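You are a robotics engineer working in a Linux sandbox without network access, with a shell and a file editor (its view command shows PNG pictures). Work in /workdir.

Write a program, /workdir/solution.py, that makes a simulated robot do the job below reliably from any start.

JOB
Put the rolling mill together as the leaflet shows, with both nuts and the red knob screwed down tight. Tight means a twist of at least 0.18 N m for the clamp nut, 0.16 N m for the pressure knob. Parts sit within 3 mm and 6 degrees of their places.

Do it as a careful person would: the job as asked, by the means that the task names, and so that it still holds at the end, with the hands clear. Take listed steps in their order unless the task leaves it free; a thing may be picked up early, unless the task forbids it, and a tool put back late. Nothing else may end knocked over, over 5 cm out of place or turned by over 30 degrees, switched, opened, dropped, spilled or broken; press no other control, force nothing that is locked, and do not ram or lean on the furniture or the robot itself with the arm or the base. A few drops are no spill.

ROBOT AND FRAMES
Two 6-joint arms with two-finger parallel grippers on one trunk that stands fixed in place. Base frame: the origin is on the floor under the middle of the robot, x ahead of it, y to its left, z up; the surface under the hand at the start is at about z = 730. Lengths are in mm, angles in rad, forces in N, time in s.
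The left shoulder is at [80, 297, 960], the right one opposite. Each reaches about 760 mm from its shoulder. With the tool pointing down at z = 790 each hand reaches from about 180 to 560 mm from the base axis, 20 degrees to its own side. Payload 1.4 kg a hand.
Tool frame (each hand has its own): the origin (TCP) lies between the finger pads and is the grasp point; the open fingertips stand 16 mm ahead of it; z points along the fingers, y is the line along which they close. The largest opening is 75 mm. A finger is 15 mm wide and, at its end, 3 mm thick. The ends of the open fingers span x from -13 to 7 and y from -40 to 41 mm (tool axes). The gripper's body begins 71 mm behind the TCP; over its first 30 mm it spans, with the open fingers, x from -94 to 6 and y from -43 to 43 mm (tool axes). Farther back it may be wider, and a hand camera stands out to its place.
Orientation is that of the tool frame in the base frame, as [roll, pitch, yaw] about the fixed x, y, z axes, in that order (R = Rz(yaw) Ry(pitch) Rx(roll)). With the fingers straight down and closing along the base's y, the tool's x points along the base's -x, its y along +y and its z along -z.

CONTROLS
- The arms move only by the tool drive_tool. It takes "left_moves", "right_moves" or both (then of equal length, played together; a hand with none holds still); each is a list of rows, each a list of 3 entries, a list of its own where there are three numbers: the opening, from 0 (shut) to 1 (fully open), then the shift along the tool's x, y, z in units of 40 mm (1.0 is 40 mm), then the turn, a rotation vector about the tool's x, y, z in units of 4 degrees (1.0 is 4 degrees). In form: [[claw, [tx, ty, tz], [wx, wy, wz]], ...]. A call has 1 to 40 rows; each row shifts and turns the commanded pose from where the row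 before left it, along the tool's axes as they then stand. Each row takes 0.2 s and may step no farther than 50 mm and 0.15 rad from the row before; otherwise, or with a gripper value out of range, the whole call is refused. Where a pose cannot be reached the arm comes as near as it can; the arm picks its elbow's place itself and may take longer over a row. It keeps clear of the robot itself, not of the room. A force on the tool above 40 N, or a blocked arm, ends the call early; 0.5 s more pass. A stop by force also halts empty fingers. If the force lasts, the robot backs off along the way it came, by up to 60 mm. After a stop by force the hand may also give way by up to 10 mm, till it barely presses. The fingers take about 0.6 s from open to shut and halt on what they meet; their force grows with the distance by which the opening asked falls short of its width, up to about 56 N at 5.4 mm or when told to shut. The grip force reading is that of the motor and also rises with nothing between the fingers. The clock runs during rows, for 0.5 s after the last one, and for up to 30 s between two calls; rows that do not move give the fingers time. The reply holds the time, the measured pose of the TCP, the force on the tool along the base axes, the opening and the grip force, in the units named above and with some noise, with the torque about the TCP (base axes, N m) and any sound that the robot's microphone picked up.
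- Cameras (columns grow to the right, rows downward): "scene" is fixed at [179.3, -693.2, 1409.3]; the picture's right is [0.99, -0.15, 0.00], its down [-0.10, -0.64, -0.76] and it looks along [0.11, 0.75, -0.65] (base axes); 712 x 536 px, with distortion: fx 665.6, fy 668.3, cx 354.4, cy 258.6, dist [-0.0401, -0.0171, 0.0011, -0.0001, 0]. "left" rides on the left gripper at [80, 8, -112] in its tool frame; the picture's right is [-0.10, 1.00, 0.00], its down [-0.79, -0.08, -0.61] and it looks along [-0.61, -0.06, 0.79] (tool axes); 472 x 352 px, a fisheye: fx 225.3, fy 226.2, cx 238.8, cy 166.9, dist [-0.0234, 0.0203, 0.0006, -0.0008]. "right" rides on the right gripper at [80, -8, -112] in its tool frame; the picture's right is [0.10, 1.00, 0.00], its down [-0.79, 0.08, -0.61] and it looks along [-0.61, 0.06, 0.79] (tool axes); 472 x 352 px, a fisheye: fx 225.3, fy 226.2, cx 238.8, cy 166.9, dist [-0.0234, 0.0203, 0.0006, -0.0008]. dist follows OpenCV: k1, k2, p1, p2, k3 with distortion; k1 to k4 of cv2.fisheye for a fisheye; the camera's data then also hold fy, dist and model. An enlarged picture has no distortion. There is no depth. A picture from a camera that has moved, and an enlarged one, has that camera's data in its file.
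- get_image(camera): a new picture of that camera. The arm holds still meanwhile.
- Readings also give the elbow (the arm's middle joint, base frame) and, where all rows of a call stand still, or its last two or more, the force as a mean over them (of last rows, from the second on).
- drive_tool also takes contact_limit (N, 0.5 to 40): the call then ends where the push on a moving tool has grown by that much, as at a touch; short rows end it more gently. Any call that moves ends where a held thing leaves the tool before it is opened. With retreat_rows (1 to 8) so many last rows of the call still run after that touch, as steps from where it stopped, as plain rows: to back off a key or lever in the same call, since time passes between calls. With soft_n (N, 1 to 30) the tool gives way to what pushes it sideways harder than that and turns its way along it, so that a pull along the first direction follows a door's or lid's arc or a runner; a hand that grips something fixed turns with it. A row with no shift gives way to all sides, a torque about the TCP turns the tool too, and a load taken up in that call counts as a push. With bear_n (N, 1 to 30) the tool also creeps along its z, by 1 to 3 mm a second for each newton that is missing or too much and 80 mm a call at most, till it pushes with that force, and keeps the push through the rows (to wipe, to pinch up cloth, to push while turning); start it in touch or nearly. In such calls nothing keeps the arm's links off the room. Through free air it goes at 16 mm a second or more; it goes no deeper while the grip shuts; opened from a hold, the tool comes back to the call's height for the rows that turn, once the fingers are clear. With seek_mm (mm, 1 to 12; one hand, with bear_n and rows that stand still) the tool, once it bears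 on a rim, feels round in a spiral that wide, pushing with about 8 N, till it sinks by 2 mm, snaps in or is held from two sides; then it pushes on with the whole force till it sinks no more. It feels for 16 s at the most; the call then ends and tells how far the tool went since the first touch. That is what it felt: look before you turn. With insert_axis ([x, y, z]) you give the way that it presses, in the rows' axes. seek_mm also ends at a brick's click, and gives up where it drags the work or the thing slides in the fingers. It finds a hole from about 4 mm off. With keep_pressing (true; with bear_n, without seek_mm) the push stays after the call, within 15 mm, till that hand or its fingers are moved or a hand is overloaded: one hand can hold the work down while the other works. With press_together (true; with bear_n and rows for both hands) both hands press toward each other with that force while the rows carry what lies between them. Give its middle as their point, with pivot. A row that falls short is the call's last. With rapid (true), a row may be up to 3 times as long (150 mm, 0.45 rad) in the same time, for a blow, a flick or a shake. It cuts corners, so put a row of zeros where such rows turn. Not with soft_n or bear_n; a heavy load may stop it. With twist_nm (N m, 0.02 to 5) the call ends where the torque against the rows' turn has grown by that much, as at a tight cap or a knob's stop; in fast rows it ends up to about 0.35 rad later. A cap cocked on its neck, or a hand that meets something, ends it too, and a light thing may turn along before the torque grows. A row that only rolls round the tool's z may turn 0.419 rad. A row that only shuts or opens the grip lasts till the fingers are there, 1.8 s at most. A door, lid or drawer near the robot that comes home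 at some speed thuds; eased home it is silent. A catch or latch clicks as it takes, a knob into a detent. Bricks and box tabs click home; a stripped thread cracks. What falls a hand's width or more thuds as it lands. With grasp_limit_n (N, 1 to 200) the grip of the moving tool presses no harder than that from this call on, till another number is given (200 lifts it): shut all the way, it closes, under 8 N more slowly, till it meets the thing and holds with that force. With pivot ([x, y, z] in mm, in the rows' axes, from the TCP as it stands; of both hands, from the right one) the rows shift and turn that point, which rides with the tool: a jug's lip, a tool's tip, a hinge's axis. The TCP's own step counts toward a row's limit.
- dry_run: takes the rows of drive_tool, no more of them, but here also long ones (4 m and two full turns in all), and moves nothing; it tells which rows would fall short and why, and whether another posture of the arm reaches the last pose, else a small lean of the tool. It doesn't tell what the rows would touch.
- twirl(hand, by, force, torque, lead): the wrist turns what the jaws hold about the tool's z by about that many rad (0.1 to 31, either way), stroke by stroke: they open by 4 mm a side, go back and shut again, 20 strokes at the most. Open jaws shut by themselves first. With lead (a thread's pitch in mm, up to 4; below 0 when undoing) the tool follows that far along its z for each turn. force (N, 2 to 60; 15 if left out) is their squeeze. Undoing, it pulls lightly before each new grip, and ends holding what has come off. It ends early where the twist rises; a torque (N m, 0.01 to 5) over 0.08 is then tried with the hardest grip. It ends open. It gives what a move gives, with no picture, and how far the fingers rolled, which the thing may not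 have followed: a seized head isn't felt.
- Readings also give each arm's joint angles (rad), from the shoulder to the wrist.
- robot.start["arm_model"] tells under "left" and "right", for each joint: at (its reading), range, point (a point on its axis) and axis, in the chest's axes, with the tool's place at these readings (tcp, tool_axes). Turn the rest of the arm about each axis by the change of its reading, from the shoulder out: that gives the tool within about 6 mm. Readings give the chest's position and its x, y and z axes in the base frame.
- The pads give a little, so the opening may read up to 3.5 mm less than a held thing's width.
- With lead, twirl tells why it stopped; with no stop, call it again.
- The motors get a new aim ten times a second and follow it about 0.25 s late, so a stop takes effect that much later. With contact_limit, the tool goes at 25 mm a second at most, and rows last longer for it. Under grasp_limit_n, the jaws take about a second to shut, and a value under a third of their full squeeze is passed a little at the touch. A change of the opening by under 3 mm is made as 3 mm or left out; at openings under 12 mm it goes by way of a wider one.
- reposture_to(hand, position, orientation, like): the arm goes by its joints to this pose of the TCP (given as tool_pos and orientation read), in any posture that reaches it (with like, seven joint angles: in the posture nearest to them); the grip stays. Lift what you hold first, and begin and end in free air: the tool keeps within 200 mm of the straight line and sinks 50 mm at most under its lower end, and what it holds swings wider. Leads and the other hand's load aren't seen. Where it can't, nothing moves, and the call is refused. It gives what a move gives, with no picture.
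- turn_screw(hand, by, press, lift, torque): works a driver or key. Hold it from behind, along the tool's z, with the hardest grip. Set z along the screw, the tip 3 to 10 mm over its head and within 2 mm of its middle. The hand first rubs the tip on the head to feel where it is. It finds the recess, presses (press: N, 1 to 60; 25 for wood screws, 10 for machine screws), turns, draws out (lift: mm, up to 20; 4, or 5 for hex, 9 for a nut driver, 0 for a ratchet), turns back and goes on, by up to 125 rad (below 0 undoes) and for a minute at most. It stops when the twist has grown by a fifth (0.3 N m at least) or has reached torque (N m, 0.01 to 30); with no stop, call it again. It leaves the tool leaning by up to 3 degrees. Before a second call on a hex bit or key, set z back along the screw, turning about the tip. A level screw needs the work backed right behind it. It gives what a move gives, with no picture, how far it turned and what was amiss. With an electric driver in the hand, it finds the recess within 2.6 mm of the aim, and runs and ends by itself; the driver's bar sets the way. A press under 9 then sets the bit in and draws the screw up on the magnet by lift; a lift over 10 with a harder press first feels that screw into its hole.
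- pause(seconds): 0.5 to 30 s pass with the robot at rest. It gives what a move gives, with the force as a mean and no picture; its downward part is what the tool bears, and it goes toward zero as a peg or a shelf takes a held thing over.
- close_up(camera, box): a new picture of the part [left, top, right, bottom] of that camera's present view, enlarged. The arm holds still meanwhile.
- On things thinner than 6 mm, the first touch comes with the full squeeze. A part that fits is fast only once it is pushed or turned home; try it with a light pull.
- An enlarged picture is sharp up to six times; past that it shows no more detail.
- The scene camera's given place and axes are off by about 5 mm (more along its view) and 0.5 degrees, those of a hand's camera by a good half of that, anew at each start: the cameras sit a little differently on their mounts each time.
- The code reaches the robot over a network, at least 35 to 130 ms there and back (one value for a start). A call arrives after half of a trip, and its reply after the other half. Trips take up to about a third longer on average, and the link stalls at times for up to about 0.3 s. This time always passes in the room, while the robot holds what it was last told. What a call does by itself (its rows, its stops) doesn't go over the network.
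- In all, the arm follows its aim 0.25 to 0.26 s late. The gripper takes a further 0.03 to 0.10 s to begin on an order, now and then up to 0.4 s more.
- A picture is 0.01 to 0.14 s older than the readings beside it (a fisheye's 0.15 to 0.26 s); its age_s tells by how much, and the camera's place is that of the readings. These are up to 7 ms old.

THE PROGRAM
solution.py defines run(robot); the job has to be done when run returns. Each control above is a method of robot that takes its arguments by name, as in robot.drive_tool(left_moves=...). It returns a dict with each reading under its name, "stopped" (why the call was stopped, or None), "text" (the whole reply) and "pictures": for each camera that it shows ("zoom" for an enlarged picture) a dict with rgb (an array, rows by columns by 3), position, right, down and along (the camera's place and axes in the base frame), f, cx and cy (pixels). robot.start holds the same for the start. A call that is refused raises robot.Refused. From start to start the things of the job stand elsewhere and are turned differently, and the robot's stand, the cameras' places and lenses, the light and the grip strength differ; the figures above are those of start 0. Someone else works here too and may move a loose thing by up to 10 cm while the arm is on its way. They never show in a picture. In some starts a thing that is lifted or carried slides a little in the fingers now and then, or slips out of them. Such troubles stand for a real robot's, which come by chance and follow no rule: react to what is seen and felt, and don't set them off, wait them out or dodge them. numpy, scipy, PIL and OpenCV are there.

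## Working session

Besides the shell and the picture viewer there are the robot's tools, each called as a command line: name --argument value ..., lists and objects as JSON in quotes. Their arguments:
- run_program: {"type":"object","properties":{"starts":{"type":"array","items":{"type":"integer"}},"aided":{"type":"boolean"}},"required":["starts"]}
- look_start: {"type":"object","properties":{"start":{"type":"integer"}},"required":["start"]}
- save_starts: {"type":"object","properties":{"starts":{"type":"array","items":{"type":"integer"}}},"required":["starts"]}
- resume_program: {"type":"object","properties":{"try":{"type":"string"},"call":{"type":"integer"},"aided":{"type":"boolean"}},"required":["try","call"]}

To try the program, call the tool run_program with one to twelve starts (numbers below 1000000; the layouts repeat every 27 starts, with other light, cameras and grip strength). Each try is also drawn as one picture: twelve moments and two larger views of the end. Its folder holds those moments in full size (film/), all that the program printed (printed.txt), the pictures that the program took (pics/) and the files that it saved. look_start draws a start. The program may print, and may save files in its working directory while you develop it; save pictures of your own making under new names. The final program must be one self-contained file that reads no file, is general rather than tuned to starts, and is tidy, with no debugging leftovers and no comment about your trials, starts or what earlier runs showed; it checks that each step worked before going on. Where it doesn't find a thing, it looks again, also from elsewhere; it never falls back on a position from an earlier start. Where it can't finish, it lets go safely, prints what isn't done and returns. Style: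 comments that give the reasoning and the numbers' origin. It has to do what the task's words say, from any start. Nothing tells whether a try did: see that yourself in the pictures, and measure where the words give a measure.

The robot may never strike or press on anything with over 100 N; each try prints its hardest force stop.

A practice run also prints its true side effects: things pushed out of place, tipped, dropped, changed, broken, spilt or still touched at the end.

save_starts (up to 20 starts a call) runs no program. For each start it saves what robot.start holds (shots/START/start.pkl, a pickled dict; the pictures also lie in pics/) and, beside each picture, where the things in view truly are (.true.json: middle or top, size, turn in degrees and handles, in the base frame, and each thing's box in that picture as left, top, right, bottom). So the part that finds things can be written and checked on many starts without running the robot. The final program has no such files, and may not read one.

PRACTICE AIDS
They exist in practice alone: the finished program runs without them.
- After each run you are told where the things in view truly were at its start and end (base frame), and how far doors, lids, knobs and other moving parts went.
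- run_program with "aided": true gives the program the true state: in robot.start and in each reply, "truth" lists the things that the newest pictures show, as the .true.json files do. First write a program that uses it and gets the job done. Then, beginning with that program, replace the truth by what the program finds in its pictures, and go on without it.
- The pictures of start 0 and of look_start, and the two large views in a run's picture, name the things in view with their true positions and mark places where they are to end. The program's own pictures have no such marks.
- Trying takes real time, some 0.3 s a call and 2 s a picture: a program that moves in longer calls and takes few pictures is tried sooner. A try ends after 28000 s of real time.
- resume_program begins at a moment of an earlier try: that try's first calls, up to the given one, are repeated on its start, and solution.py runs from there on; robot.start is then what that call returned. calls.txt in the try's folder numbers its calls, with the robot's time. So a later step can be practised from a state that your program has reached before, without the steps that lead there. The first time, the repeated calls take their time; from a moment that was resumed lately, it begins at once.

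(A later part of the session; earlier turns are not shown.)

```bash
cd /workdir && cat src/c_parts.py src/d_robot.py
```

```text
# ----------------------------------------------------------------------------------------------
# The kit, measured from close-up pictures.  Each part is drawn as it sits in the finished mill:
# x toward the back, y along the rollers toward the hand wheel, z up.
# ----------------------------------------------------------------------------------------------

BOTH = (-1, 1)


def frame_shape():
    """Origin on the mat, midway between the four posts."""
    pieces = [box(-69.7, 49.3, -91.5, 59.5, 0, 12)]
    for sy in BOTH:
        pieces.append(box(-13.5, 13.5, sy * 35.1, sy * 52.9, 12, 40))
        post = np.vstack([box(13.5, 28.9, 35.1, 52.9, 12, 119.3), box(15.3, 27.1, 36.9, 51.1, 12, 122)])
        pieces += [post * [sx, sy, 1] for sx in BOTH]
        pieces.append(lathe([(2.95, 122), (2.95, 146.7), (2, 147.8)], at=(-sy * 21.25, sy * 44, 0), sides=18))
    pieces += walls(-60.3, -37.7, -11.3, 11.3, 12, 28.2, 3.9) + walls(-30.7, 30.7, -90.8, -53.3, 12, 20.2, 2.9)
    label = np.array([[-61.9, -74.9, 12], [-47.8, -74.9, 12], [-47.8, -34.8, 12], [-61.9, -34.8, 12]])
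    return Shape(pieces, [(label, Z)], step=2.5)


def block_shape(height):
    """H-shaped from above, with a U groove whose centre is 6.8 mm under the top."""
    top = height / 2
    groove = [(6.25 * math.sin(a), top - 6.8 - 6.25 * math.cos(a)) for a in np.radians(np.arange(0, 91, 18))]
    groove += [(6.25, top - 2), (8.2, top)]
    pieces = [box(-13, 13, -12.05, 12.05, -top, groove[0][1])]
    for s in BOTH:
        pieces += [prism([(s * a[0], a[1]), (s * b[0], b[1]), (s * 13, a[1]), (s * 13, b[1])], -12.05, 12.05)
                   for a, b in zip(groove, groove[1:])]
        pieces += [box(s * 13, s * 17.9, sy * 9.45, sy * 12.05, -top, top) for sy in BOTH]
    return Shape(pieces, step=1.2)


def roller_shape(long_ends):
    pieces = [lathe([(16.6, -30.3), (17, -29.9), (17, 29.9), (16.6, 30.3)], 1)]
    pieces += [lathe([(6, s * 30.3), (6, s * 57.2)], 1, sides=18) for s in BOTH]
    pieces += [lathe([(5, s * 57.2), (5, s * 77.9), (3.5, s * 79.7)], 1, sides=18) for s in long_ends]
    return Shape(pieces, step=2)


def yoke_shape():
    pieces = [box(-12.9, 12.9, -54, 54, -1.3, 13)]
    for s in BOTH:
        pieces += [box(-17.9, 17.9, s * 54, s * 56.6, -13, 13), box(-12.9, 12.9, s * 35.6, s * 54, -13, -1.3)]
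    return Shape(pieces, step=2)


def gear_shape():
    tooth = prism([(14.6, -1.55), (14.6, 1.55), (18.6, -0.78), (18.6, 0.78)], -7.05, 7.05)
    pieces = [lathe([(15.1, -7.05), (15.1, 7.05)], 1, sides=22)] + [tooth @ rot_y(k * 360 / 22).T for k in range(22)]
    return Shape(pieces, [circle(6.25, s * 7.05 * Y, s * Y) for s in BOTH], step=2.4)


def guard_shape():
    pieces = [box(-25.9, 25.9, -14, 14, 48, 50.7), box(-25.9, 25.9, -14, -11.6, -50.7, 48)]
    return Shape(pieces + [box(s * 25.9, s * 23.5, -11.6, 14, -50.7, 48) for s in BOTH], step=2.5)


def wheel_shape():
    pieces = [lathe([(34.1, -5.1), (35.4, -3), (35.4, 3), (34.1, 5.1)], 1, sides=36)]
    pieces += [lathe([(11, s * 5.1), (11, s * 9.9)], 1) for s in BOTH]
    return Shape(pieces, [circle(5.35, s * 9.9 * Y, s * Y) for s in BOTH], step=2)


def rest_shape():
    peg = np.vstack([box(-5.9, 5.9, -5.9, 5.9, -30.5, 21.9), box(-4.9, 4.9, -4.9, 4.9, -32, 21.9)])
    lips = [box(-16.9, 16.9, s * 27.9, s * 25.5, 26.3, 32.2) for s in BOTH]
    return Shape([peg, box(-16.9, 16.9, -27.9, 27.9, 21.9, 26.3)] + lips, step=2)


def bridge_shape():
    holes = [circle(6.3, 5 * Z, Z)] + [circle(4.3, (-s * 21.25, s * 44, 5), Z) for s in BOTH]
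    return Shape([box(-29, 29, -53, 53, -5, 5)], holes, step=2)


def nut_shape():
    pieces = [lathe([(11, -3.4), (11.95, -2.45), (11.95, 6.55), (11, 7.5)]), lathe([(7.4, -7.5), (7.4, -3.4)])]
    return Shape(pieces, [circle(3.65, s * 7.5 * Z, s * Z) for s in BOTH], step=1.2)


def knob_shape():
    return Shape([lathe([(15.8, 11.6), (17.8, 13.6), (17.8, 24.6), (15.2, 26.3)], sides=8),
                  lathe([(6, -10.3), (6, 11.6)], sides=18), lathe([(8.9, -14.4), (8.9, -10.3)], sides=18),
                  lathe([(3.7, -26.5), (4.9, -25.3), (4.9, -14.4)], sides=18)])


HALF_TURN = rot_z(180)


class Kind:
    """A sort of part.  downs are the ways it can lie, spans (direction, width) the ways it can be gripped;
    a flip about z, or any turn about an axis, may leave it looking the same."""

    def __init__(self, name, shape, colour, grams, downs, spans, flip=True, axis=None, steady=9):
        self.steady = steady
        self.name, self.shape, self.colour, self.grams, self.spans, self.axis = name, shape, colour, grams, spans, axis
        self.flips = [np.eye(3), HALF_TURN] if flip else [np.eye(3)]
        spins = [np.eye(3)] if axis is None else [rot(axis * a) for a in np.radians(range(0, 360, 15))]
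        self.twins = np.array([pose(flip @ spin) for flip in self.flips for spin in spins])
        self.rests = [self.resting(swing(down, -Z)) for down in downs]

    def resting(self, R, at=(0, 0, 0)):
        """The pose with this orientation whose lowest point is level with a place."""
        return pose(R, np.asarray(at) - Z * (self.shape.hull @ R[2]).min())

    def nearest(self, T, reference):
        """Of the poses that look the same as T, the one that is turned least from the reference."""
        R = reference[:3, :3]
        options = [T[:3, :3] @ F for F in self.flips]
        if self.axis is not None:
            options = [swing(R @ self.axis, option @ self.axis) @ R for option in options]
        return pose(max(options, key=lambda option: (option * R).sum()), T[:3, 3])

    def gap(self, T, reference):
        return gap(self.nearest(T, reference), reference)

    def period(self, rest):
        """Degrees of turn about the upright after which a lying part looks the same."""
        return next(p for p in (1, 180, 360) if self.gap(pose(rot_z(p)) @ rest, rest)[1] < 0.1 or p == 360)

    def lies(self):
        """Every way of lying on a level top, in steps that move no corner by more than 5 mm."""
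        found = []
        for rest in self.rests:
            period = self.period(rest)
            steps = math.ceil(math.radians(period) * self.shape.radius / 5)
            found += [pose(rot_z(period * k / steps)) @ rest for k in range(steps)]
        return found


def block_kind(name, height, grams):
    return Kind(name, block_shape(height), 'yellow', grams, (-Z, Z, Y, X), [(Y, 24.1), (X, 35.8), (Z, height)])


SHORT_BLOCK, TALL_BLOCK = block_kind('short bearing block', 19, 125), block_kind('tall bearing block', 34, 210)
PLAIN_ROLLER = Kind('plain roller', roller_shape(BOTH), 'grey', 560, [-Z], [(X, 34)], axis=Y)
DIMPLED_ROLLER = Kind('dimpled roller', roller_shape([-1]), 'dark', 570, [-Z], [(X, 34)], flip=False, axis=Y)
YOKE = Kind('pressure yoke', yoke_shape(), 'grey', 480, (-Z, Z, X), [(X, 25.8), (Z, 26)])
GEAR = Kind('steel gear', gear_shape(), 'grey', 100, (-Z, Y), [(X, 37.2), (Y, 14.1)], axis=Y)
GUARD = Kind('gear guard', guard_shape(), 'yellow', 60, (-Z, -Y, Y, X, Z), [(X, 51.8), (Y, 28)], flip=False)
WHEEL = Kind('hand wheel', wheel_shape(), 'dark', 150, (Y, -Z), [(X, 70.8), (Y, 10.2)], axis=Y, steady=1)
REST = Kind('feed rest', rest_shape(), 'grey', 130, (-Z, Z, (1, 0, -0.22), (0, 1, -0.43)), [(Y, 55.8), (X, 33.8)])
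BRIDGE = Kind('bridge plate', bridge_shape(), 'green', 480, [-Z], [(X, 58)])
NUT = Kind('clamp nut', nut_shape(), 'grey', 40, (-Z, Z, X, (1, 0, 1), (1, 0, -1)), [(X, 23.9)], flip=False, axis=Z, steady=3)
KNOB = Kind('pressure knob', knob_shape(), 'red', 60, ((0.883, 0.366, -0.293), Z), [(X, 35.6)], flip=False, axis=Z)
# The middle of the head that is turned, and the squeeze (N) under which the pads slip on it at about 0.5 N m.
NUT.head, NUT.squeeze, KNOB.head, KNOB.squeeze = 3.0, 200, 19.5, 200
THREAD, PITCH = 6.3, 1.0                          # mm from where a thread catches to where it is tight, and a turn's share


class Seat:
    """A part's place, and the way out of it as offsets (mm); the part goes in by that way backward.
    slide is how far it may be left to sink in its guides where the hand cannot follow it down."""

    def __init__(self, kind, place, way, slide=0, twist=None):
        self.kind, self.T, self.way, self.slide, self.twist = kind, pose(p=place), np.array(way, float), slide, twist
        self.part = None


def leaflet_steps():
    """The seats in the leaflet's order.  Heights add up from the frame's sills (40) and the parts' sizes;
    each way passes 7 mm clear of where the part enters its guides, and ends clear of the studs (148)."""
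    def up(*heights):
        return [h * Z for h in heights]

    return [
        *(Seat(SHORT_BLOCK, (0, s * 44, 49.5), up(89, 124), slide=24) for s in BOTH),
        Seat(PLAIN_ROLLER, (0, 0, 52), up(26, 94, 124), slide=12),
        *(Seat(TALL_BLOCK, (0, s * 44, 76), up(70, 105), slide=12) for s in BOTH),
        Seat(DIMPLED_ROLLER, (0, 0, 86), up(26, 60, 90), slide=6),
        Seat(YOKE, (0, 0, 106), up(36, 70)),
        *(Seat(GEAR, (0, -64.5, z), [(0, -29, 0), (0, -42, 40)]) for z in (52, 86)),
        Seat(GUARD, (0, -72, 62.7), [(0, 0, 14), (0, -34, 14), (0, -45, 35)]),
        Seat(WHEEL, (0, 67.5, 52), [(0, 29, 0), (0, 42, 40)]),
        Seat(REST, (-49, 0, 44), [(0, 0, 23), (-20, 0, 48)]),
        Seat(BRIDGE, (0, 0, 127), up(33, 58)),
        *(Seat(NUT, (-s * 21.25, s * 44, 146), up(16, 41), twist=0.18) for s in BOTH),
        Seat(KNOB, (0, 0, 152.5), up(13, 48), twist=0.16)]


KIT = [seat.kind for seat in leaflet_steps()]


# ----------------------------------------------------------------------------------------------
# The arms.  Joints are [yaw, shoulder, elbow, wrist pitch, wrist swing, roll]; lengths and limits
# are those of robot.start["arm_model"].
# ----------------------------------------------------------------------------------------------

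LIMITS = np.array([[-2.0, -1.536, 0.35, -1.536, -1.536, -2.059], [2.0, 2.059, 3.054, 1.536, 1.536, 2.059]])
UPPER_ARM, FOREARM, FOREARM_BEND, WRIST_LINK = 264.0, math.hypot(245, 60), math.atan2(60, 245), 74.1
WRIST_TO_TCP = np.array([44, 0, 166.3])
DOWN = np.diag([-1.0, 1.0, -1.0])
FULL_OPENING = 75.0
# How far each moving joint trails its command (rad), measured by driving it to and fro.
FRICTION = np.array([7.5, 21.5, 16.5, 11.5, 11, 12]) * 1e-3
# The middle of that band lies this far from the command when the hand is empty.
EMPTY_SAG = np.array([0, -1.5, -3.5, 0, 0, 0]) * 1e-3
# Newton metres that bend each joint by a radian: they give the sag under a load.
SPRING = np.array([80, 80, 80, 10, 10, 10])


def turns_about(axis, angle):
    R = np.zeros(np.shape(angle) + (3, 3))
    i, j = (axis + 1) % 3, (axis + 2) % 3
    R[..., axis, axis] = 1
    R[..., i, i] = R[..., j, j] = np.cos(angle)
    R[..., j, i], R[..., i, j] = np.sin(angle), -np.sin(angle)
    return R


def forward(q, side):
    """Tool poses for joint angles (one set or many), and the elbow, wrist pitch axis and wrist."""
    yaw, shoulder, elbow, pitch, sway, roll = np.moveaxis(np.asarray(q), -1, 0)
    fore, tilt = shoulder + elbow - FOREARM_BEND, shoulder + elbow + pitch - np.pi
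    out = np.cumsum([20 + UPPER_ARM * np.sin(shoulder), FOREARM * np.sin(fore), -WRIST_LINK * np.sin(tilt)], 0)
    up = np.cumsum([960 + UPPER_ARM * np.cos(shoulder), FOREARM * np.cos(fore), -WRIST_LINK * np.cos(tilt)], 0)
    places = np.stack([60 + out * np.cos(yaw), 300 * side + out * np.sin(yaw), up], -1)
    T = np.zeros(np.shape(yaw) + (4, 4))
    T[..., :3, :3] = turns_about(2, yaw) @ turns_about(1, tilt) @ turns_about(0, sway) @ turns_about(2, roll) @ DOWN
    T[..., :3, 3], T[..., 3, 3] = places[2] + T[..., :3, :3] @ WRIST_TO_TCP, 1
    return T, places


def backward(T, side):
    """Joint angles, elbow up, for tool poses (one or many); NaN where the arm is too short."""
    wrist = T[..., :3, 3] - T[..., :3, :3] @ WRIST_TO_TCP - [60, 300 * side, 960]
    yaw = np.arctan2(wrist[..., 1], wrist[..., 0])
    M = turns_about(2, -yaw) @ T[..., :3, :3] @ DOWN
    tilt = np.arctan2(M[..., 0, 2], M[..., 2, 2])
    out = np.hypot(wrist[..., 0], wrist[..., 1]) - 20 + WRIST_LINK * np.sin(tilt)
    up = wrist[..., 2] + WRIST_LINK * np.cos(tilt)
    with np.errstate(invalid='ignore'):
        bend = np.arccos((out ** 2 + up ** 2 - UPPER_ARM ** 2 - FOREARM ** 2) / (2 * UPPER_ARM * FOREARM))
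    shoulder = np.arctan2(out, up) - np.arctan2(FOREARM * np.sin(bend), UPPER_ARM + FOREARM * np.cos(bend))
    pitch = (tilt - shoulder - bend - FOREARM_BEND) % (2 * np.pi) - np.pi
    return np.stack([yaw, shoulder, bend + FOREARM_BEND, pitch, -np.arcsin(np.clip(M[..., 1, 2], -1, 1)),
                     np.arctan2(M[..., 1, 0], M[..., 1, 1])], -1)


def joint_room(q):
    """Least distance (rad) of any joint from its limits; -1 where there is no solution."""
    return np.nan_to_num(np.minimum(q - LIMITS[0], LIMITS[1] - q).min(-1), nan=-1.0)


# ----------------------------------------------------------------------------------------------
# The gripper, in its tool frame, measured from close-up pictures.  A finger is a wedge; each row
# below is a cut through it: z, least x, most x, inner face and back (from the middle of the pad).
# ----------------------------------------------------------------------------------------------

FINGER_CUTS = np.array([(16, -3, 4.9, -0.3, 2.3), (14.7, -5.3, 6.5, -0.2, 2.8), (-5, -23.2, 6.5, 0.7, 5.8),
                        (-18, -34.5, 6.5, 1.3, 9.4), (-30, -44.7, 6.5, 1.8, 14.7), (-45, -62.7, 6.5, 2.5, 21),
                        (-55, -94, 6.5, 3, 24.2), (-63, -94, 6.5, 3.3, 24.2)])
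GRIPPER_BODY = Shape([box(-94, 6, -43, 43, -101, -71), box(-90, 8, -38, 38, -71, -62)], step=50)


def finger_pieces(side, opening=0.0):
    cuts = [box(x0, x1, side * (y0 + opening / 2), side * (y1 + opening / 2), z, z) for z, x0, x1, y0, y1 in FINGER_CUTS]
    return [np.vstack(cuts[:3])] + [np.vstack(cuts[k:k + 2]) for k in range(2, len(cuts) - 1)]


def finger_cut(z):
    return [np.interp(z, FINGER_CUTS[::-1, 0], FINGER_CUTS[::-1, k]) for k in range(1, 5)]


def gripper_skin():
    """Balls (x, y, z, radius, side of the finger they move with) that cover the gripper and its camera."""
    balls = []
    for z in np.r_[16, 14.7, 11:-20:-4, -24:-63:-6.5]:
        x0, x1, y0, y1 = finger_cut(z)
        across = np.linspace(x0, x1, 2 + int((x1 - x0) / (4 if z > -20 else 7)))
        rim = [(x, y) for x in across for y in (y0, y1)] + [(x, (y0 + y1) / 2) for x in (x0, x1) if y1 - y0 > 8]
        balls += [(x, s * y, z, 0, s) for x, y in rim for s in BOTH]
    balls += [(x, y, -66, 6, 0) for x in np.linspace(-87, 2, 9) for y in np.linspace(-36, 36, 7)]
    balls += [(x, y, -87, 14, 0) for x in np.linspace(-82, -6, 5) for y in (-31, -10, 10, 31)]
    balls += [(-44, 0, z, 33, 0) for z in (-115, -135, -155)]
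    balls += [(x, 0, -122, 10, 0) for x in np.arange(-5, 70, 12)] + [(84, y, -118, 22, 0) for y in (-7, 7)]
    return np.array(balls, float)


FINGERS = {side: Shape(finger_pieces(side), step=50) for side in BOTH}
SKIN = gripper_skin()


def gripper_balls(opening):
    return SKIN[:, :3] + np.outer(SKIN[:, 4], Y * opening / 2), SKIN[:, 3]


class Setback(Exception):
    """Something did not go as planned; the step is thought over and tried again."""


class Arm:
    """One arm with its camera.  Poses are in the mill's frame, joint angles are as the motors read them."""

    def __init__(self, robot, name):
        self.robot, self.name, self.side = robot, name, 1 if name == 'left' else -1
        self.note(robot.start)
        self.aim, self.aim_known = self.reading, True       # rows build on the commanded pose
        self.lens = robot.start['pictures'][name]
        self.given_mount = inv(self.reading) @ camera_pose(self.lens)
        self.base, self.offsets, self.mount = np.eye(4), np.zeros(6), self.given_mount
        self.asked_opening, self.sag = FULL_OPENING, EMPTY_SAG
        self.held, self.way_out = None, []

    def note(self, reply):
        roll, pitch, yaw = reply[self.name + '_orientation']
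        self.reading = pose(rot(Z * yaw) @ rot(Y * pitch) @ rot(X * roll), reply[self.name + '_tool_pos'])
        self.q = backward(self.reading, self.side)
        self.opening, self.reply = reply[self.name + '_width'], reply

    def tool(self, q=None):
        return self.base @ forward((self.q if q is None else q) + self.offsets, self.side)[0]

    def reach(self, T):
        return backward(inv(self.base) @ T, self.side) - self.offsets

    def link_balls(self, q):
        """Centres and radii of balls that cover the upper arm, the forearm and the wrist."""
        elbow, pitch, wrist = forward(q + self.offsets, self.side)[1]
        shoulder = np.array([60, 300 * self.side, 960])
        back = unit((wrist - shoulder) * [1, 1, 0])
        back -= (back @ (pitch - wrist)) * (pitch - wrist) / WRIST_LINK ** 2
        centres = np.vstack([np.linspace(shoulder, elbow, 5)[1:], np.linspace(elbow, pitch, 7)[1:],
                             wrist + np.outer([0, 45], unit(back))])
        return apply(self.base, centres), np.array([50, 50, 50, 65, 60, 50, 45, 45, 45, 48, 40, 38])

    # -- moving

    def drive(self, commands, **options):
        """Sends joint commands, one for each 0.2 s.  The robot rounds rows to two decimals; so does this."""
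        rows = []
        for goal in forward(np.array(commands), self.side)[0]:
            distance, angle = gap(self.aim, goal)
            for left in range(max(1, math.ceil(distance / 48), math.ceil(angle / 8.2)), 0, -1):
                step = inv(self.aim) @ between(self.aim, goal, 1 / left)
                shift, turn = np.round(step[:3, 3] / 40, 2), np.round(np.degrees(rotvec(step[:3, :3])) / 4, 2)
                self.aim = self.aim @ pose(rot(np.radians(4 * turn)), 40 * shift)
                rows.append([self.asked_opening / FULL_OPENING, shift.tolist(), turn.tolist()])
        for first in range(0, len(rows), 40):
            self.note(self.robot.drive_tool(**{self.name + '_moves': rows[first:first + 40]}, **options))
            if self.reply['stopped']:
                self.lose_aim()
                raise Setback(f'the {self.name} arm was stopped: {self.reply["stopped"]}')

    def lose_aim(self):
        """After a stop, or a move that the robot steered itself, the commanded pose is only roughly known."""
        self.aim_known = 'now the measured one' in self.reply['text']
        self.aim = self.reading if self.aim_known else forward(self.q + self.lead(self.q), self.side)[0]

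    def regain_aim(self):
        """In free air: a move to a pose given outright makes the commanded pose known again."""
        if not self.aim_known:
            T = forward(np.clip(self.q + self.lead(self.q), LIMITS[0] + 0.02, LIMITS[1] - 0.02), self.side)[0]
            angles = [math.atan2(T[2, 1], T[2, 2]), -math.asin(T[2, 0]), math.atan2(T[1, 0], T[0, 0])]
            self.note(self.robot.reposture_to(hand=self.name, position=T[:3, 3].tolist(), orientation=angles,
                                              like=self.reply[self.name + '_joint angles']))
            self.aim, self.aim_known = T, True

    def follow(self, path, rest=3, **options):
        """Runs along joint angles; each joint's command leads by what its friction holds it back.

        The wrist takes about a second to catch up, so some rows of rest follow before anything is looked at."""
        path = np.vstack([self.q, path])
        k = np.arange(1, len(path))
        trend = path[np.minimum(k + 1, len(path) - 1)] - path[np.maximum(k - 3, 0)]
        commands = path[1:] + [self.lead(q) for q in path[1:]] + FRICTION * np.clip(trend / 0.004, -1, 1)
        self.drive(np.clip([*commands, *[commands[-1]] * rest], LIMITS[0] + 0.005, LIMITS[1] - 0.005), **options)

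    def twist(self, path, torque):
        """Runs along joint angles with a turning thing in the hand; True if that stopped it with this torque."""
        try:
            self.follow(path, 0, twist_nm=torque)
        except Setback:
            if 'N m' not in self.reply['stopped']:
                raise
        return bool(self.reply['stopped'])

    def line(self, goal, step=8.0, partly=False):
        """Joint angles along the straight way to a tool pose, step mm (or step / 3 degrees) apart."""
        start = self.tool()
        distance, angle = gap(start, goal)
        n = max(2, math.ceil(max(distance, 3 * angle) / step))
        path = np.vstack([self.q, self.reach(np.array([between(start, goal, k / n) for k in range(1, n + 1)]))])
        possible = np.cumprod((joint_room(path[1:]) > -0.02) & (abs(np.diff(path, axis=0)).max(1) < 0.5)).sum()
        if possible < n and not partly:
            raise Setback(f'the {self.name} arm cannot follow a straight line there')
        return path[1:possible + 1] if possible else path[:1]

    def glide(self, goal, step=8.0, rest=3):
        self.follow(self.line(goal, step), rest)

    def settle(self, goal, swings=6, size=1.8):
        """Comes to rest within about 1 mm of a pose, where plain moves stick up to 10 mm off.

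        The joints swing about the goal with fading strokes, so friction cannot hold them to one side.
        What error stays is sag, and is allowed for from then on."""
        q = self.shake(goal, swings, size)
        note('SAG', self.name, self.held and self.held.kind.name, (q * 1000).round().tolist(), ((self.lead(q) + q - self.q) * 1000).round(1).tolist())
        self.sag = self.sag + (0.7 if joint_distance(q, self.q) > 5 else 0.3) * np.clip(q - self.q, -0.03, 0.03)

    def shake(self, goal, swings=5, size=1.8):
        q, n = self.line(goal)[-1], 4 * swings
        wave = np.r_[0, np.linspace(size, 0.7, n) * np.sin(np.arange(1, n + 1) * np.pi / 2), 0]
        # Neighbouring joints swing against each other, which keeps the tool's own swing small.
        self.drive(q + self.lead(q) + np.outer(wave, FRICTION * [1, 1, -1, -1, -1, 1]))
        return q

    def jaws(self, opening, rows=4, **options):
        """Sets the opening (mm) with the arm at rest and its springs slack."""
        self.asked_opening = float(np.clip(opening, 0, FULL_OPENING))
        self.sag = EMPTY_SAG
        self.drive([self.q + self.sag] * rows, **options)

    def lead(self, q):
        """How far the command must lead the joints against their sag and the weight of what is held."""
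        if self.held is None:
            return self.sag
        height = (self.tool(q + np.vstack([np.zeros(6), 1e-4 * np.eye(6)])) @ self.held.grip)[:, 2, 3]
        return self.sag + (height[1:] - height[0]) / 1e-4 * 9.81e-6 * self.held.kind.grams / SPRING

    # -- seeing

    def camera(self, q=None):
        return self.tool(q) @ self.mount

    def blockers(self, T=None):
        T = self.tool() if T is None else T
        return [(GRIPPER_BODY, T)] + [(FINGERS[s], T @ pose(p=Y * s * self.opening / 2)) for s in BOTH]

    def fisheye(self, points, q=None):
        """Where points fall in the camera's plain picture (its small distortion does not matter here)."""
        x = apply(inv(self.camera(q)), points)
        sideways = norm(x[:, :2], axis=1, keepdims=True) + 1e-9
        return self.lens['f'] * np.arctan2(sideways, x[:, 2:]) * x[:, :2] / sideways + [self.lens['cx'], self.lens['cy']]

    def look(self, points, widest=300):
        """An enlarged picture that just holds the points."""
        pixels = self.fisheye(np.asarray(points))
        size = np.array(self.lens['rgb'].shape[1::-1])
        low, high = np.clip(pixels.min(0), 0, size - 1), np.clip(pixels.max(0), 0, size - 1)
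        half = np.clip((high - low) / 2, 30, widest / 2)
        middle = np.clip((low + high) / 2, half, size - 1 - half)
        corners = np.r_[middle - half, middle + half].round().astype(int).tolist()
        picture = self.robot.close_up(camera=self.name, box=corners)['pictures']['zoom']
        view = View(picture)
        view.q, view.opening = backward(view.T @ inv(self.given_mount), self.side), self.opening
        self.q = view.q
        self.place_view(view)
        return view

    def place_view(self, view):
        """Gives a view the pose that the present calibration says it was taken from."""
        T = self.tool(view.q)
        view.T = T @ self.mount
        view.blockers = [(GRIPPER_BODY, T)] + [(FINGERS[s], T @ pose(p=Y * s * view.opening / 2)) for s in BOTH]
```

```bash
cd /workdir && cat src/h_work.py
```

```text
# ----------------------------------------------------------------------------------------------
# The assembly: find a part, take it, line it up by sight, put it in, and see that it sits.
# ----------------------------------------------------------------------------------------------

STROKE_STEP = 8                                   # degrees a row: just under the 0.15 rad that a row may turn
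TWIST_MARGIN = 0.12                               # N m beyond the job's figure, for what the arm's friction hides


def note(*words):
    pass


class Fitter(Shop):
    def __init__(self, robot):
        super().__init__(robot)
        self.failures = []                        # tool poses at which something went wrong in the present step
        self.busy = self.arms[0]

    # -- choosing

    def find(self, seat):
        """A loose part for a seat, seen from close by."""
        kind = seat.kind
        for slant in (None, 35, 10):
            if slant:
                self.survey(slant)
            for _ in range(30):
                known = [part for part in self.loose() if part.kind is kind]
                colour = 'grey' if kind.colour == 'dark' else kind.colour
                hunches = [place for other, place in self.hunches if other == colour]
                # A part that was only seen from afar may have been taken for another of its colour.
                alike = [part for part in self.loose() if not part.sure and part.kind.colour in (colour, kind.colour)]
                if any(part.sure for part in known):
                    return next(part for part in known if part.sure)
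                if len(known) > 1:
                    self.check_on(min(known, key=lambda part: (self.route(part, seat, direct=True)[0], norm(part.T[:3, 3]))))
                elif known or alike and len(hunches) < 3:
                    self.check_on((known or alike)[0])
                elif hunches:
                    self.inspect(hunches[0], 60)
                else:
                    break
        raise Setback(f'no {kind.name} was found')

    def check_on(self, part):
        """Looks where a part should be and, if nothing is there, as far round as it may have been moved."""
        spot, radius = apply(part.T, part.kind.shape.middle), part.kind.shape.radius
        if not self.inspect(spot, radius + 18, part)[1]:
            self.inspect(spot, radius + 110)

    def free_spots(self, part, keep_off):
        """Places on the mat, well apart, with the most room round them."""
        spots = np.array([(x, y, 0.0) for x in range(-130, 131, 10) for y in range(-320, 301, 10)])
        others = [apply(T, shape.skin) for shape, T in self.things([part]) if shape not in (TABLE, MAT, WALL)]
        room = cKDTree(np.vstack([*others, *keep_off, MAT.point[MAT.point[:, 2] > 1]])[:, :2]).query(spots[:, :2])[0]
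        room = np.minimum(room - part.kind.shape.radius, 1.5 * np.minimum(spots - MAT.low, MAT.high - spots)[:, :2].min(1) - 30)
        merit, found = np.where(room > 8, np.minimum(room, 50) - norm(spots, axis=1) / 20, -np.inf), []
        while len(found) < 7 and np.isfinite(merit.max()):
            found.append(spots[merit.argmax()])
            merit[norm(spots - found[-1], axis=1) < 80] = -np.inf
        return found

    def route(self, part, seat, ignoring=(), keep_off=(), direct=False, via=None):
        """Cost and legs of the best way to get a part to a seat or, with none, just out of the way.

        direct allows no layover; via names the one stop that a held part is to be taken to."""
        kind, grips = part.kind, grips_of(part.kind)
        obstacles = [self.obstacles(arm, [part, *ignoring], alone=True) for arm in self.arms]
        holder = next((k for k, arm in enumerate(self.arms) if arm.held is part), None)
        own = grips if holder is None else [inv(part.grip)[None], np.array([part.width]), np.zeros(1)]

        def stop(T, grips, **role):
            return Stop(kind, T, self.arms, obstacles, grips, self.failures, **role)

        def ends(grips):
            first = stop(part.T, grips, way=part.way_out()) if holder is None else InHand(holder, grips)
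            return first, [stop(seat.T, grips, seat=seat, goal=True)] if seat else []

        if via:
            return best_route([InHand(holder, own), stop(via.T, own, seat=via.seat, goal=True)], own[2], 1)
        first, last = ends(own)
        cost, legs = best_route([first, *last], own[2], 1)
        if cost > 14 and not direct:
            if holder is not None:
                grips = [np.concatenate(pair) for pair in zip(grips, own)]
                first, last = ends(grips)
            # What is put aside stays well away from the mill, where hands will need the room.
            keep_off = [*keep_off] if seat else [*keep_off, lathe([(60, 0), (130, 0)], at=(0, -20, 0))]
            layovers = [stop(shifted(pose(rot_z(yaw)) @ rest, spot), grips, toll=5 + k, goal=not seat)
                        for spot in self.free_spots(part, keep_off) for k, rest in enumerate(kind.rests[:kind.steady])
                        for yaw in range(0, kind.period(rest), 30)]
            cost, legs = best_route([first, *layovers, *last], grips[2], 4)
        return cost, legs

    def in_the_way(self, part, points, radii=0.0, margin=4.0):
        """The other loose parts that come within a margin of some balls, the nearest first."""
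        gaps = {other: Obstacles([(other.kind.shape, other.T)]).clearance(points, radii)
                for other in self.loose() if other is not part}
        return sorted((other for other in gaps if gaps[other] < margin), key=gaps.get)

    def plan(self, part, seat, keep_off, depth=0):
        """The next leg on a part's way, as (part, take, leave): its own, or that of a part that must make room."""
        skin = part.kind.shape.skin
        swept = [apply(seat.T, skin) + by for by in stations_on([np.zeros(3), *seat.way], 8)] if seat else []
        blockers = self.in_the_way(part, np.vstack(swept)) if seat else []
        if part.grip is None:
            blockers += self.in_the_way(part, apply(part.T, skin) + 12 * Z, margin=-1.5)
        legs = [] if blockers else self.route(part, seat, keep_off=keep_off)[1]
        if legs:
            return part, *legs[0]
        if part.grip is not None and seat:
            return self.plan(part, None, keep_off + swept, depth)
        if not blockers:
            for move in sum(self.route(part, seat, self.loose(), keep_off)[1], []):
                if move and (move.stop.seat or move.stop.T is part.T):
                    centres, radii = swept_by(move)
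                    blockers += self.in_the_way(part, centres, radii)
                    swept.append(centres[centres[:, 2] - radii < 125])
        for blocker in blockers if depth < 2 and part.grip is None else ():
            with contextlib.suppress(Setback):
                return self.plan(blocker, None, keep_off + swept, depth + 1)
        raise Setback(f'no way to take the {part.kind.name} was found')

    # -- handling

    def look_at(self, arm, part, T, margin):
        """A picture of a part at a pose, with all that may hide some of it."""
        shape = part.kind.shape
        view = arm.look(apply(T, shape.hull + np.sign(shape.hull - shape.middle) * margin))
        view.blockers += [(FRAME, HERE)] + [(p.kind.shape, p.T) for p in self.parts if p is not part and p.grip is None]
        return view

    def watch(self, arm, part, reach):
        """Fits a lying part anew from where the hand is, so that the arm's own errors drop out."""
        T, match, length = part.refit(self.look_at(arm, part, part.T, reach / 2), part.T, stiffness(reach / 2.5, 2.5), reach)
        if length < 25:
            return                                  # hidden from here: the last sight of it has to do
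        if match < 0.4:
            part.sure = False
            raise Setback(f'the {part.kind.name} is not where it was')
        part.T = T

    def feel(self, arm):
        """Fits the held part in the hand.  The pads fix it along their closing line; it may have slid between them."""
        part = arm.held
        if arm.opening < part.width - 7:
            raise Setback(f'the {part.kind.name} is not in the hand')
        view, tool = self.look_at(arm, part, arm.tool() @ part.grip, 4), arm.tool()
        T = tool @ part.grip
        swivelled = [turned(T, rot(tool[:3, 1] * angle), tool[:3, 3]) for angle in (-0.3, -0.12, 0.12, 0.3)]
        T, match, length = part.refit(view, T, stiffness([4, 1.5, 4], [3, 8, 3], tool[:3, :3]), 7, swivelled)
        if length > 40 and coverage(view, part.kind.shape, T) > 0.25:
            if match < 0.35:
                raise Setback(f'the {part.kind.name} cannot be made out in the hand')
            part.grip = inv(tool) @ T

    def take_bearing(self, arm, near):
        """Corrects the arm's pose, for its present posture, by a sight of the frame."""
        points = FRAME.point[norm(FRAME.point - near, axis=1) < 110]
        view = arm.look(points[np.isin(np.arange(len(points)), np.argsort(-apply(inv(arm.camera()), points)[:, 2])[:-len(points) // 10])])
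        view.blockers += [(p.kind.shape, p.T if p.grip is None else arm.tool() @ p.grip) for p in self.parts]
        T, match, length = follow_up(view, FRAME, HERE, stiffness(3, 0.7), 6)
        note('bearing', view, [(FRAME, T)], match, length, offset(T, HERE))
        if match > 0.4 and length > 60:
            arm.base = inv(T) @ arm.base

    def close_in(self, arm, part, hold, by, within):
        """Corrects the open hand's place by sight until it is within these limits (tool axes) of a hold, or off it by some shift."""
        for attempt in range(3):
            self.watch(arm, part, 6)
            miss = abs(apply(inv(arm.tool()), (part.T @ hold)[:3, 3] + by))
            note('near', miss)
            if (miss < np.array(within) * (1 + attempt / 3)).all():
                return
            if attempt < 2:
                arm.settle(shifted(part.T @ hold, by), 5)
        if norm(miss) > 5 + norm(by) / 4:
            self.failures.append(part.T @ hold)
            raise Setback(f'the hand did not get round the {part.kind.name}')

    def get_round(self, arm, part, hold, back, spare):
        """Brings the open fingers round a part, from a way back."""
        self.park(self.other(arm))
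        self.travel(arm, arm.reach(shifted(part.T @ hold, back)))
        self.watch(arm, part, 10)
        arm.way_out = [shifted(part.T @ hold, back)]
        # Stop with the fingertips just short of the part and see that they will pass it.
        short = min(40, 24 - apply(inv(hold), part.kind.shape.skin)[:, 2].min()) * unit(back)
        for by, within in ((short, (4, spare / 4, 8)), (np.zeros(3), (1.6, 2.5, 1.6))):
            arm.glide(shifted(part.T @ hold, by), 5)
            self.close_in(arm, part, hold, by, within)

    def take(self, part, move):
        arm, kind = move.arm, part.kind
        hold = inv(part.T) @ move.tool
        arm.asked_opening = move.opening
        self.get_round(arm, part, hold, move.back, move.opening - move.width)
        arm.jaws(0, 5)
        note('width', arm.opening, move.width)
        if abs(arm.opening - move.width + 2) > 5:
            self.failures.append(arm.tool())
            arm.jaws(move.opening)
            part.sure = False
            raise Setback(f'the fingers did not close squarely on the {kind.name}')
        # Closing squares the part to the pads, as in the grip that was planned.
        grip = inv(arm.tool()) @ part.T
        planned = inv(hold)
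        part.grip = pose(swing(grip[:3, :3] @ planned[1, :3], Y) @ grip[:3, :3], grip[:3, 3] * [1, 0, 1] + planned[1, 3] * Y)
        arm.held, part.width, part.lodged = part, move.width, None
        arm.way_out = [shifted(arm.tool(), corner) for corner in move.stop.way]
        self.back_out(arm)
        self.feel(arm)

    def locate(self, arm, seat):
        """The held part's pose, by sight of it and, at a seat, of the frame."""
        self.feel(arm)
        if seat:
            self.take_bearing(arm, seat.T[:3, 3])
        return arm.tool() @ arm.held.grip

    def line_up(self, arm, goal, way, seat):
        """Brings the held part onto the line that runs along a way through a pose."""
        for attempt in range(4):
            arm.settle(goal @ inv(arm.held.grip))
            miss = offset(self.locate(arm, seat), goal)
            note('lined up', miss, arm.sag * 1000)
            if not seat or norm(np.cross(miss[:3], way)) < 1.0 + 0.2 * attempt and norm(miss[3:]) < 0.025:
                break

    def advance(self, arm, goal, way):
        """Moves the held part along a way to a pose; False where something stops it short.

        The arm is a spring of 0.2 to 0.5 N/mm, so aiming 8 mm on pushes with 4 N at the most."""
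        end = goal @ inv(arm.held.grip)
        length = (end - arm.tool())[:3, 3] @ way
        for done in [*np.arange(17, length - 8, 35), length]:
            target = shifted(end, (done - length) * way)
            arm.follow(arm.line(target, 2.5 if done <= 25 else 4))
            for push in (4, 8, None):
                behind = (target - arm.tool())[:3, 3] @ way
                note('advance', done, offset(arm.tool(), target))
                if behind < (2.5 if done == length else 4.5):
                    break
                if push is None:
                    return False
                if behind > 6 and done <= 25:
                    self.feel_round(arm, shifted(target, (4 - behind) * way), way, 2 + push / 2)
                    arm.glide(target, 2.5)
                else:
                    arm.shake(shifted(target, push * way), 3)
        return True

    @staticmethod
    def feel_round(arm, centre, way, radius):
        """Rubs the part lightly over what it has met, in a widening spiral, so that it can drop in."""
        t = np.sqrt(np.linspace(0, 1, 36))
        spiral = t[:, None] * np.c_[radius * np.cos(5 * np.pi * t), radius * np.sin(5 * np.pi * t), 2 * t]
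        arm.follow(arm.reach(np.array([shifted(centre, by) for by in spiral @ swing(Z, way).T])), 0)

    def leave(self, move):
        arm, stop, part = move.arm, move.stop, move.arm.held
        place = move.tool @ part.grip
        poses = [shifted(place, corner) for corner in stop.way[::-1] if not move.slide or corner[2] > move.slide + 5]
        poses.append(shifted(place, move.slide * Z))
        self.travel(arm, arm.reach(poses[0] @ inv(part.grip)))
        arm.way_out = [arm.tool()]
        if stop.seat:
            self.locate(arm, stop.seat)
        arm.glide(poses[1] @ inv(part.grip), 6)
        for hover, goal in zip(poses[1:], poses[2:]):
            way = unit((goal - hover)[:3, 3])
            arm.way_out.insert(0, hover @ inv(part.grip))
            # If it will not go in where it seems to be lined up, the sight may be a little off: try round about.
            for aside in ((0, 0), (0, 0), (1, 1), (-1, -1), (1, -1), (-1, 1)):
                aside = swing(Z, way)[:, :2] @ aside
                self.line_up(arm, shifted(hover, aside), way, stop.seat)
                if self.advance(arm, shifted(goal, aside), way) or not stop.seat:
                    break
                note('jam', offset(self.locate(arm, stop.seat), goal))
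                arm.glide(hover @ inv(part.grip), 4)
            else:
                self.failures += [move.tool] * 2
                raise Setback(f'the {part.kind.name} does not go in')
        if stop.seat:
            note('end', offset(self.locate(arm, stop.seat), place))
        self.let_go(arm, move)
        part.T, part.seat, part.sure, self.busy = place, stop.seat, False, arm
        if stop.seat:
            stop.seat.part = part
        self.back_out(arm)

    def let_go(self, arm, move):
        part = arm.held
        part.T, part.grip, arm.held = arm.tool() @ part.grip, None, None
        if not move.slide:
            arm.jaws(0, 2)                          # with the springs slack, what is under it takes its weight
        arm.jaws(move.opening)
        arm.way_out = [shifted(arm.tool(), move.back)]

    # -- screwing

    def best_arc(self, part, opening):
        """The arm, and its holds in clockwise order, for a long stroke on a nut or the knob with the hand little tilted."""
        spins, best = np.array([pose(rot_z(-angle)) for angle in range(0, 720, STROKE_STEP)]), (0, None, None)
        for arm, tilt in itertools.product(self.arms, range(-45, 46, 15)):
            obstacles = self.obstacles(arm, [part], alone=True)
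            # The middle of the part's head lies 7 mm inside the fingertips.
            holds = spins @ pose(rot_y(tilt), part.kind.head * Z) @ pose(DOWN, 9 * Z)
            low, high = (arm.reach(shifted(part.seat.T, height * Z) @ holds) for height in (-THREAD, 20))
            free = [min(joint_room(a), joint_room(b)) > 0.12 and obstacles.arm_clearance(arm, a, opening, cap=3) > 1.5
                    for a, b in zip(low[:len(spins) // 2], high)] * 2
            first = 0
            for k in range(len(free)):
                first = first if free[k] else k + 1
                if (merit := (k - first) * (1 - abs(tilt) / 90)) > best[0]:
                    best = (merit, arm, holds[first:k + 1])
        if best[0] < 2:
            raise Setback(f'no arm can turn the {part.kind.name}')
        note('arc', best[1].name, len(best[2]) * STROKE_STEP, math.degrees(math.acos(-best[2][0][2, 2])))
        return best[1:]

    def screw(self, part):
        """Turns a nut or the knob down, stroke by stroke, until it holds out against the twist asked for."""
        opening = part.kind.spans[0][1] + 14
        arm, arc = self.best_arc(part, opening)
        self.busy, arm.asked_opening, at, strokes = arm, opening, len(arc) // 2, 0
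        part.T = pose(p=part.T[:3, 3])
        self.get_round(arm, part, arc[at], 30 * unit(Z - arc[at][:3, 2]), 14)
        arm.way_out = []
        try:
            # Half as many turns again as the thread has are enough.
            while strokes * (len(arc) - 1) * STROKE_STEP < 1.5 * 360 * THREAD / PITCH:
                part.T = pose(p=part.T[:3, 3])
                arm.follow(arm.reach(part.T @ arc[at::-1]), 2)
                self.close_in(arm, part, arc[0], np.zeros(3), (3, 4, 2.5))
                arm.jaws(0, 2, grasp_limit_n=part.kind.squeeze)
                # Closing has centred the hand on the part along the fingers' line.
                tool = arm.tool()
                axis = apply(tool, apply(inv(tool), part.T[:3, 3]) * [1, 0, 1])
                stroke = arm.reach(np.array([turned(tool, rot_z(-k * STROKE_STEP), axis) for k in range(1, len(arc))]))
                tight = arm.twist(stroke, part.seat.twist + TWIST_MARGIN)
                note('STROKE', strokes, part.T[:3, 3], tight, arm.opening, arm.reply[arm.name + '_ft_torque'], gap(tool, arm.tool())[1])
                arm.jaws(opening, 1)
                if tight:
                    return
                strokes, at = strokes + 1, len(arc) - 1
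            raise Setback(f'the {part.kind.name} turns without getting tight')
        finally:
            arm.jaws(opening, 2, grasp_limit_n=200)
            arm.way_out = [shifted(arm.tool(), 35 * unit(Z - arm.tool()[:3, 2]))]
            self.back_out(arm)

    # -- checking

    def measure(self, arm, part):
        """A part's pose in its seat, by sight of it and of the frame; None where it cannot be made out."""
        seat = part.seat
        self.take_bearing(arm, seat.T[:3, 3])
        view = self.look_at(arm, part, part.T, 12)
        T, match, length = part.refit(view, part.T, stiffness(5, 3), 12)
        # One picture gives the distance to 3 mm only, but the guides hold the part to its way in within about 1 mm.
        sight, across = unit(T[:3, 3] - view.T[:3, 3]), swing(Z, seat.way[0])[:, :2]
        nearer = (sight @ across) @ ((T - seat.T)[:3, 3] @ across) / (norm(sight @ across) ** 2 + 1 / 3 ** 2)
        T = part.kind.nearest(shifted(T, -nearer * sight), seat.T)
        note('measure', match, length, offset(T, seat.T), nearer)
        return T if match > 0.55 and length > 40 else None

    def verify(self, part, depth=0.0):
        """Sees that a part is in its seat, at least as deep as given; if need be from other sides as well."""
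        seat, sights, seen = part.seat, [], None
        for attempt, arm in enumerate([self.busy] * 3 + [self.other(self.busy)]):
            if attempt or norm(arm.tool()[:3, 3] - seat.T[:3, 3]) > 150:
                try:
                    self.park(self.other(arm))
                    sights.append(self.go_see(arm, seat.T[:3, 3], (210, 260, 320), 45, sights, part))
                except Setback:
                    continue
            T = self.measure(arm, part)
            if T is not None:
                miss, seen = offset(T, seat.T), T
                # The job allows 3 mm and 6 degrees; the rest is for the error of the sight.
                if max(miss[:3] @ unit(seat.way[0]) + depth, norm(np.cross(miss[:3], unit(seat.way[0]))) - 1) < 2.2 \
                        and norm(miss[3:]) < math.radians(4.5):
                    part.T = shifted(seat.T, min(0, miss[2]) * Z) if seat.twist else seat.T
                    return
        if not depth:
            seat.part, part.seat = None, None
            if seen is not None:
                part.T, part.sure, part.lodged = seen, True, seat
        raise Setback(f'the {part.kind.name} does not sit in its place')

    # -- one step of the leaflet

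    def carry(self, seat):
        """Makes the next move toward filling a seat: a part is taken there, to a layover or out of the way."""
        part = next((arm.held for arm in self.arms if arm.held), None) or self.find(seat)
        part, take, leave = self.plan(part, seat if part.kind is seat.kind else None, [])
        note('route', part.kind.name, [(take, leave)])
        if take and not part.sure:
            self.check_on(part)
            return
        if take:
            self.take(part, take)
            legs = self.route(part, None, via=leave.stop)[1]
            if not legs:
                return
            leave = legs[0][1]
        self.leave(leave)
        if not part.seat:
            self.watch(leave.arm, part, 8)
            part.sure = True

    def install(self, seat):
        """Fills a seat, and tells whether that was seen to have worked."""
        setbacks, self.failures = 0, []
        for _ in range(30):
            try:
                if seat.part is None:
                    self.carry(seat)
                    continue
                self.verify(seat.part)
                if seat.twist:
                    self.screw(seat.part)
                    self.verify(seat.part, THREAD)
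                return True
            except (Setback, self.robot.Refused) as setback:
                print(setback)
                note('SETBACK', setback)
                self.recover()
                setbacks += 1
                if setbacks == 8:
                    break
        return False

    def recover(self):
        """Finds out whether a hand has lost its part, and gets both hands out into the open."""
        for arm in self.arms:
            with contextlib.suppress(Setback, self.robot.Refused):
                part = arm.held
                if part:
                    arm.drive([arm.q + arm.lead(arm.q)] * 5)
                    if arm.opening < part.width - 7:
                        below = (arm.tool() @ part.grip)[:3, 3] * [1, 1, 0]
                        part.T, part.grip, part.sure, arm.held = shifted(part.kind.rests[0], below), None, False, None
                self.back_out(arm)

    def clear_hands(self):
        """Sets down what is still held, and folds both arms away."""
        for arm in self.arms:
            for _ in range(3):
                try:
                    if arm.held:
                        self.leave(self.plan(arm.held, None, [])[2])
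                    self.park(arm)
                    break
                except (Setback, self.robot.Refused):
                    self.recover()


def run(robot):
    fitter, seats, done = Fitter(robot), leaflet_steps(), []
    try:
        fitter.get_bearings()
        fitter.survey()
        done = list(itertools.takewhile(fitter.install, seats))
        # These only sit loosely on the outside, where the later steps may have shifted them.
        done = [seat for seat in done if seat.kind not in (GUARD, WHEEL, REST) or fitter.install(seat)]
    except (Setback, robot.Refused) as setback:
        print(setback)
    fitter.clear_hands()
    left = [seat.kind.name for seat in seats if seat not in done]
    print('Not done: ' + ', '.join(left) if left else 'The mill is together, and its nuts and knob are tight.')
```

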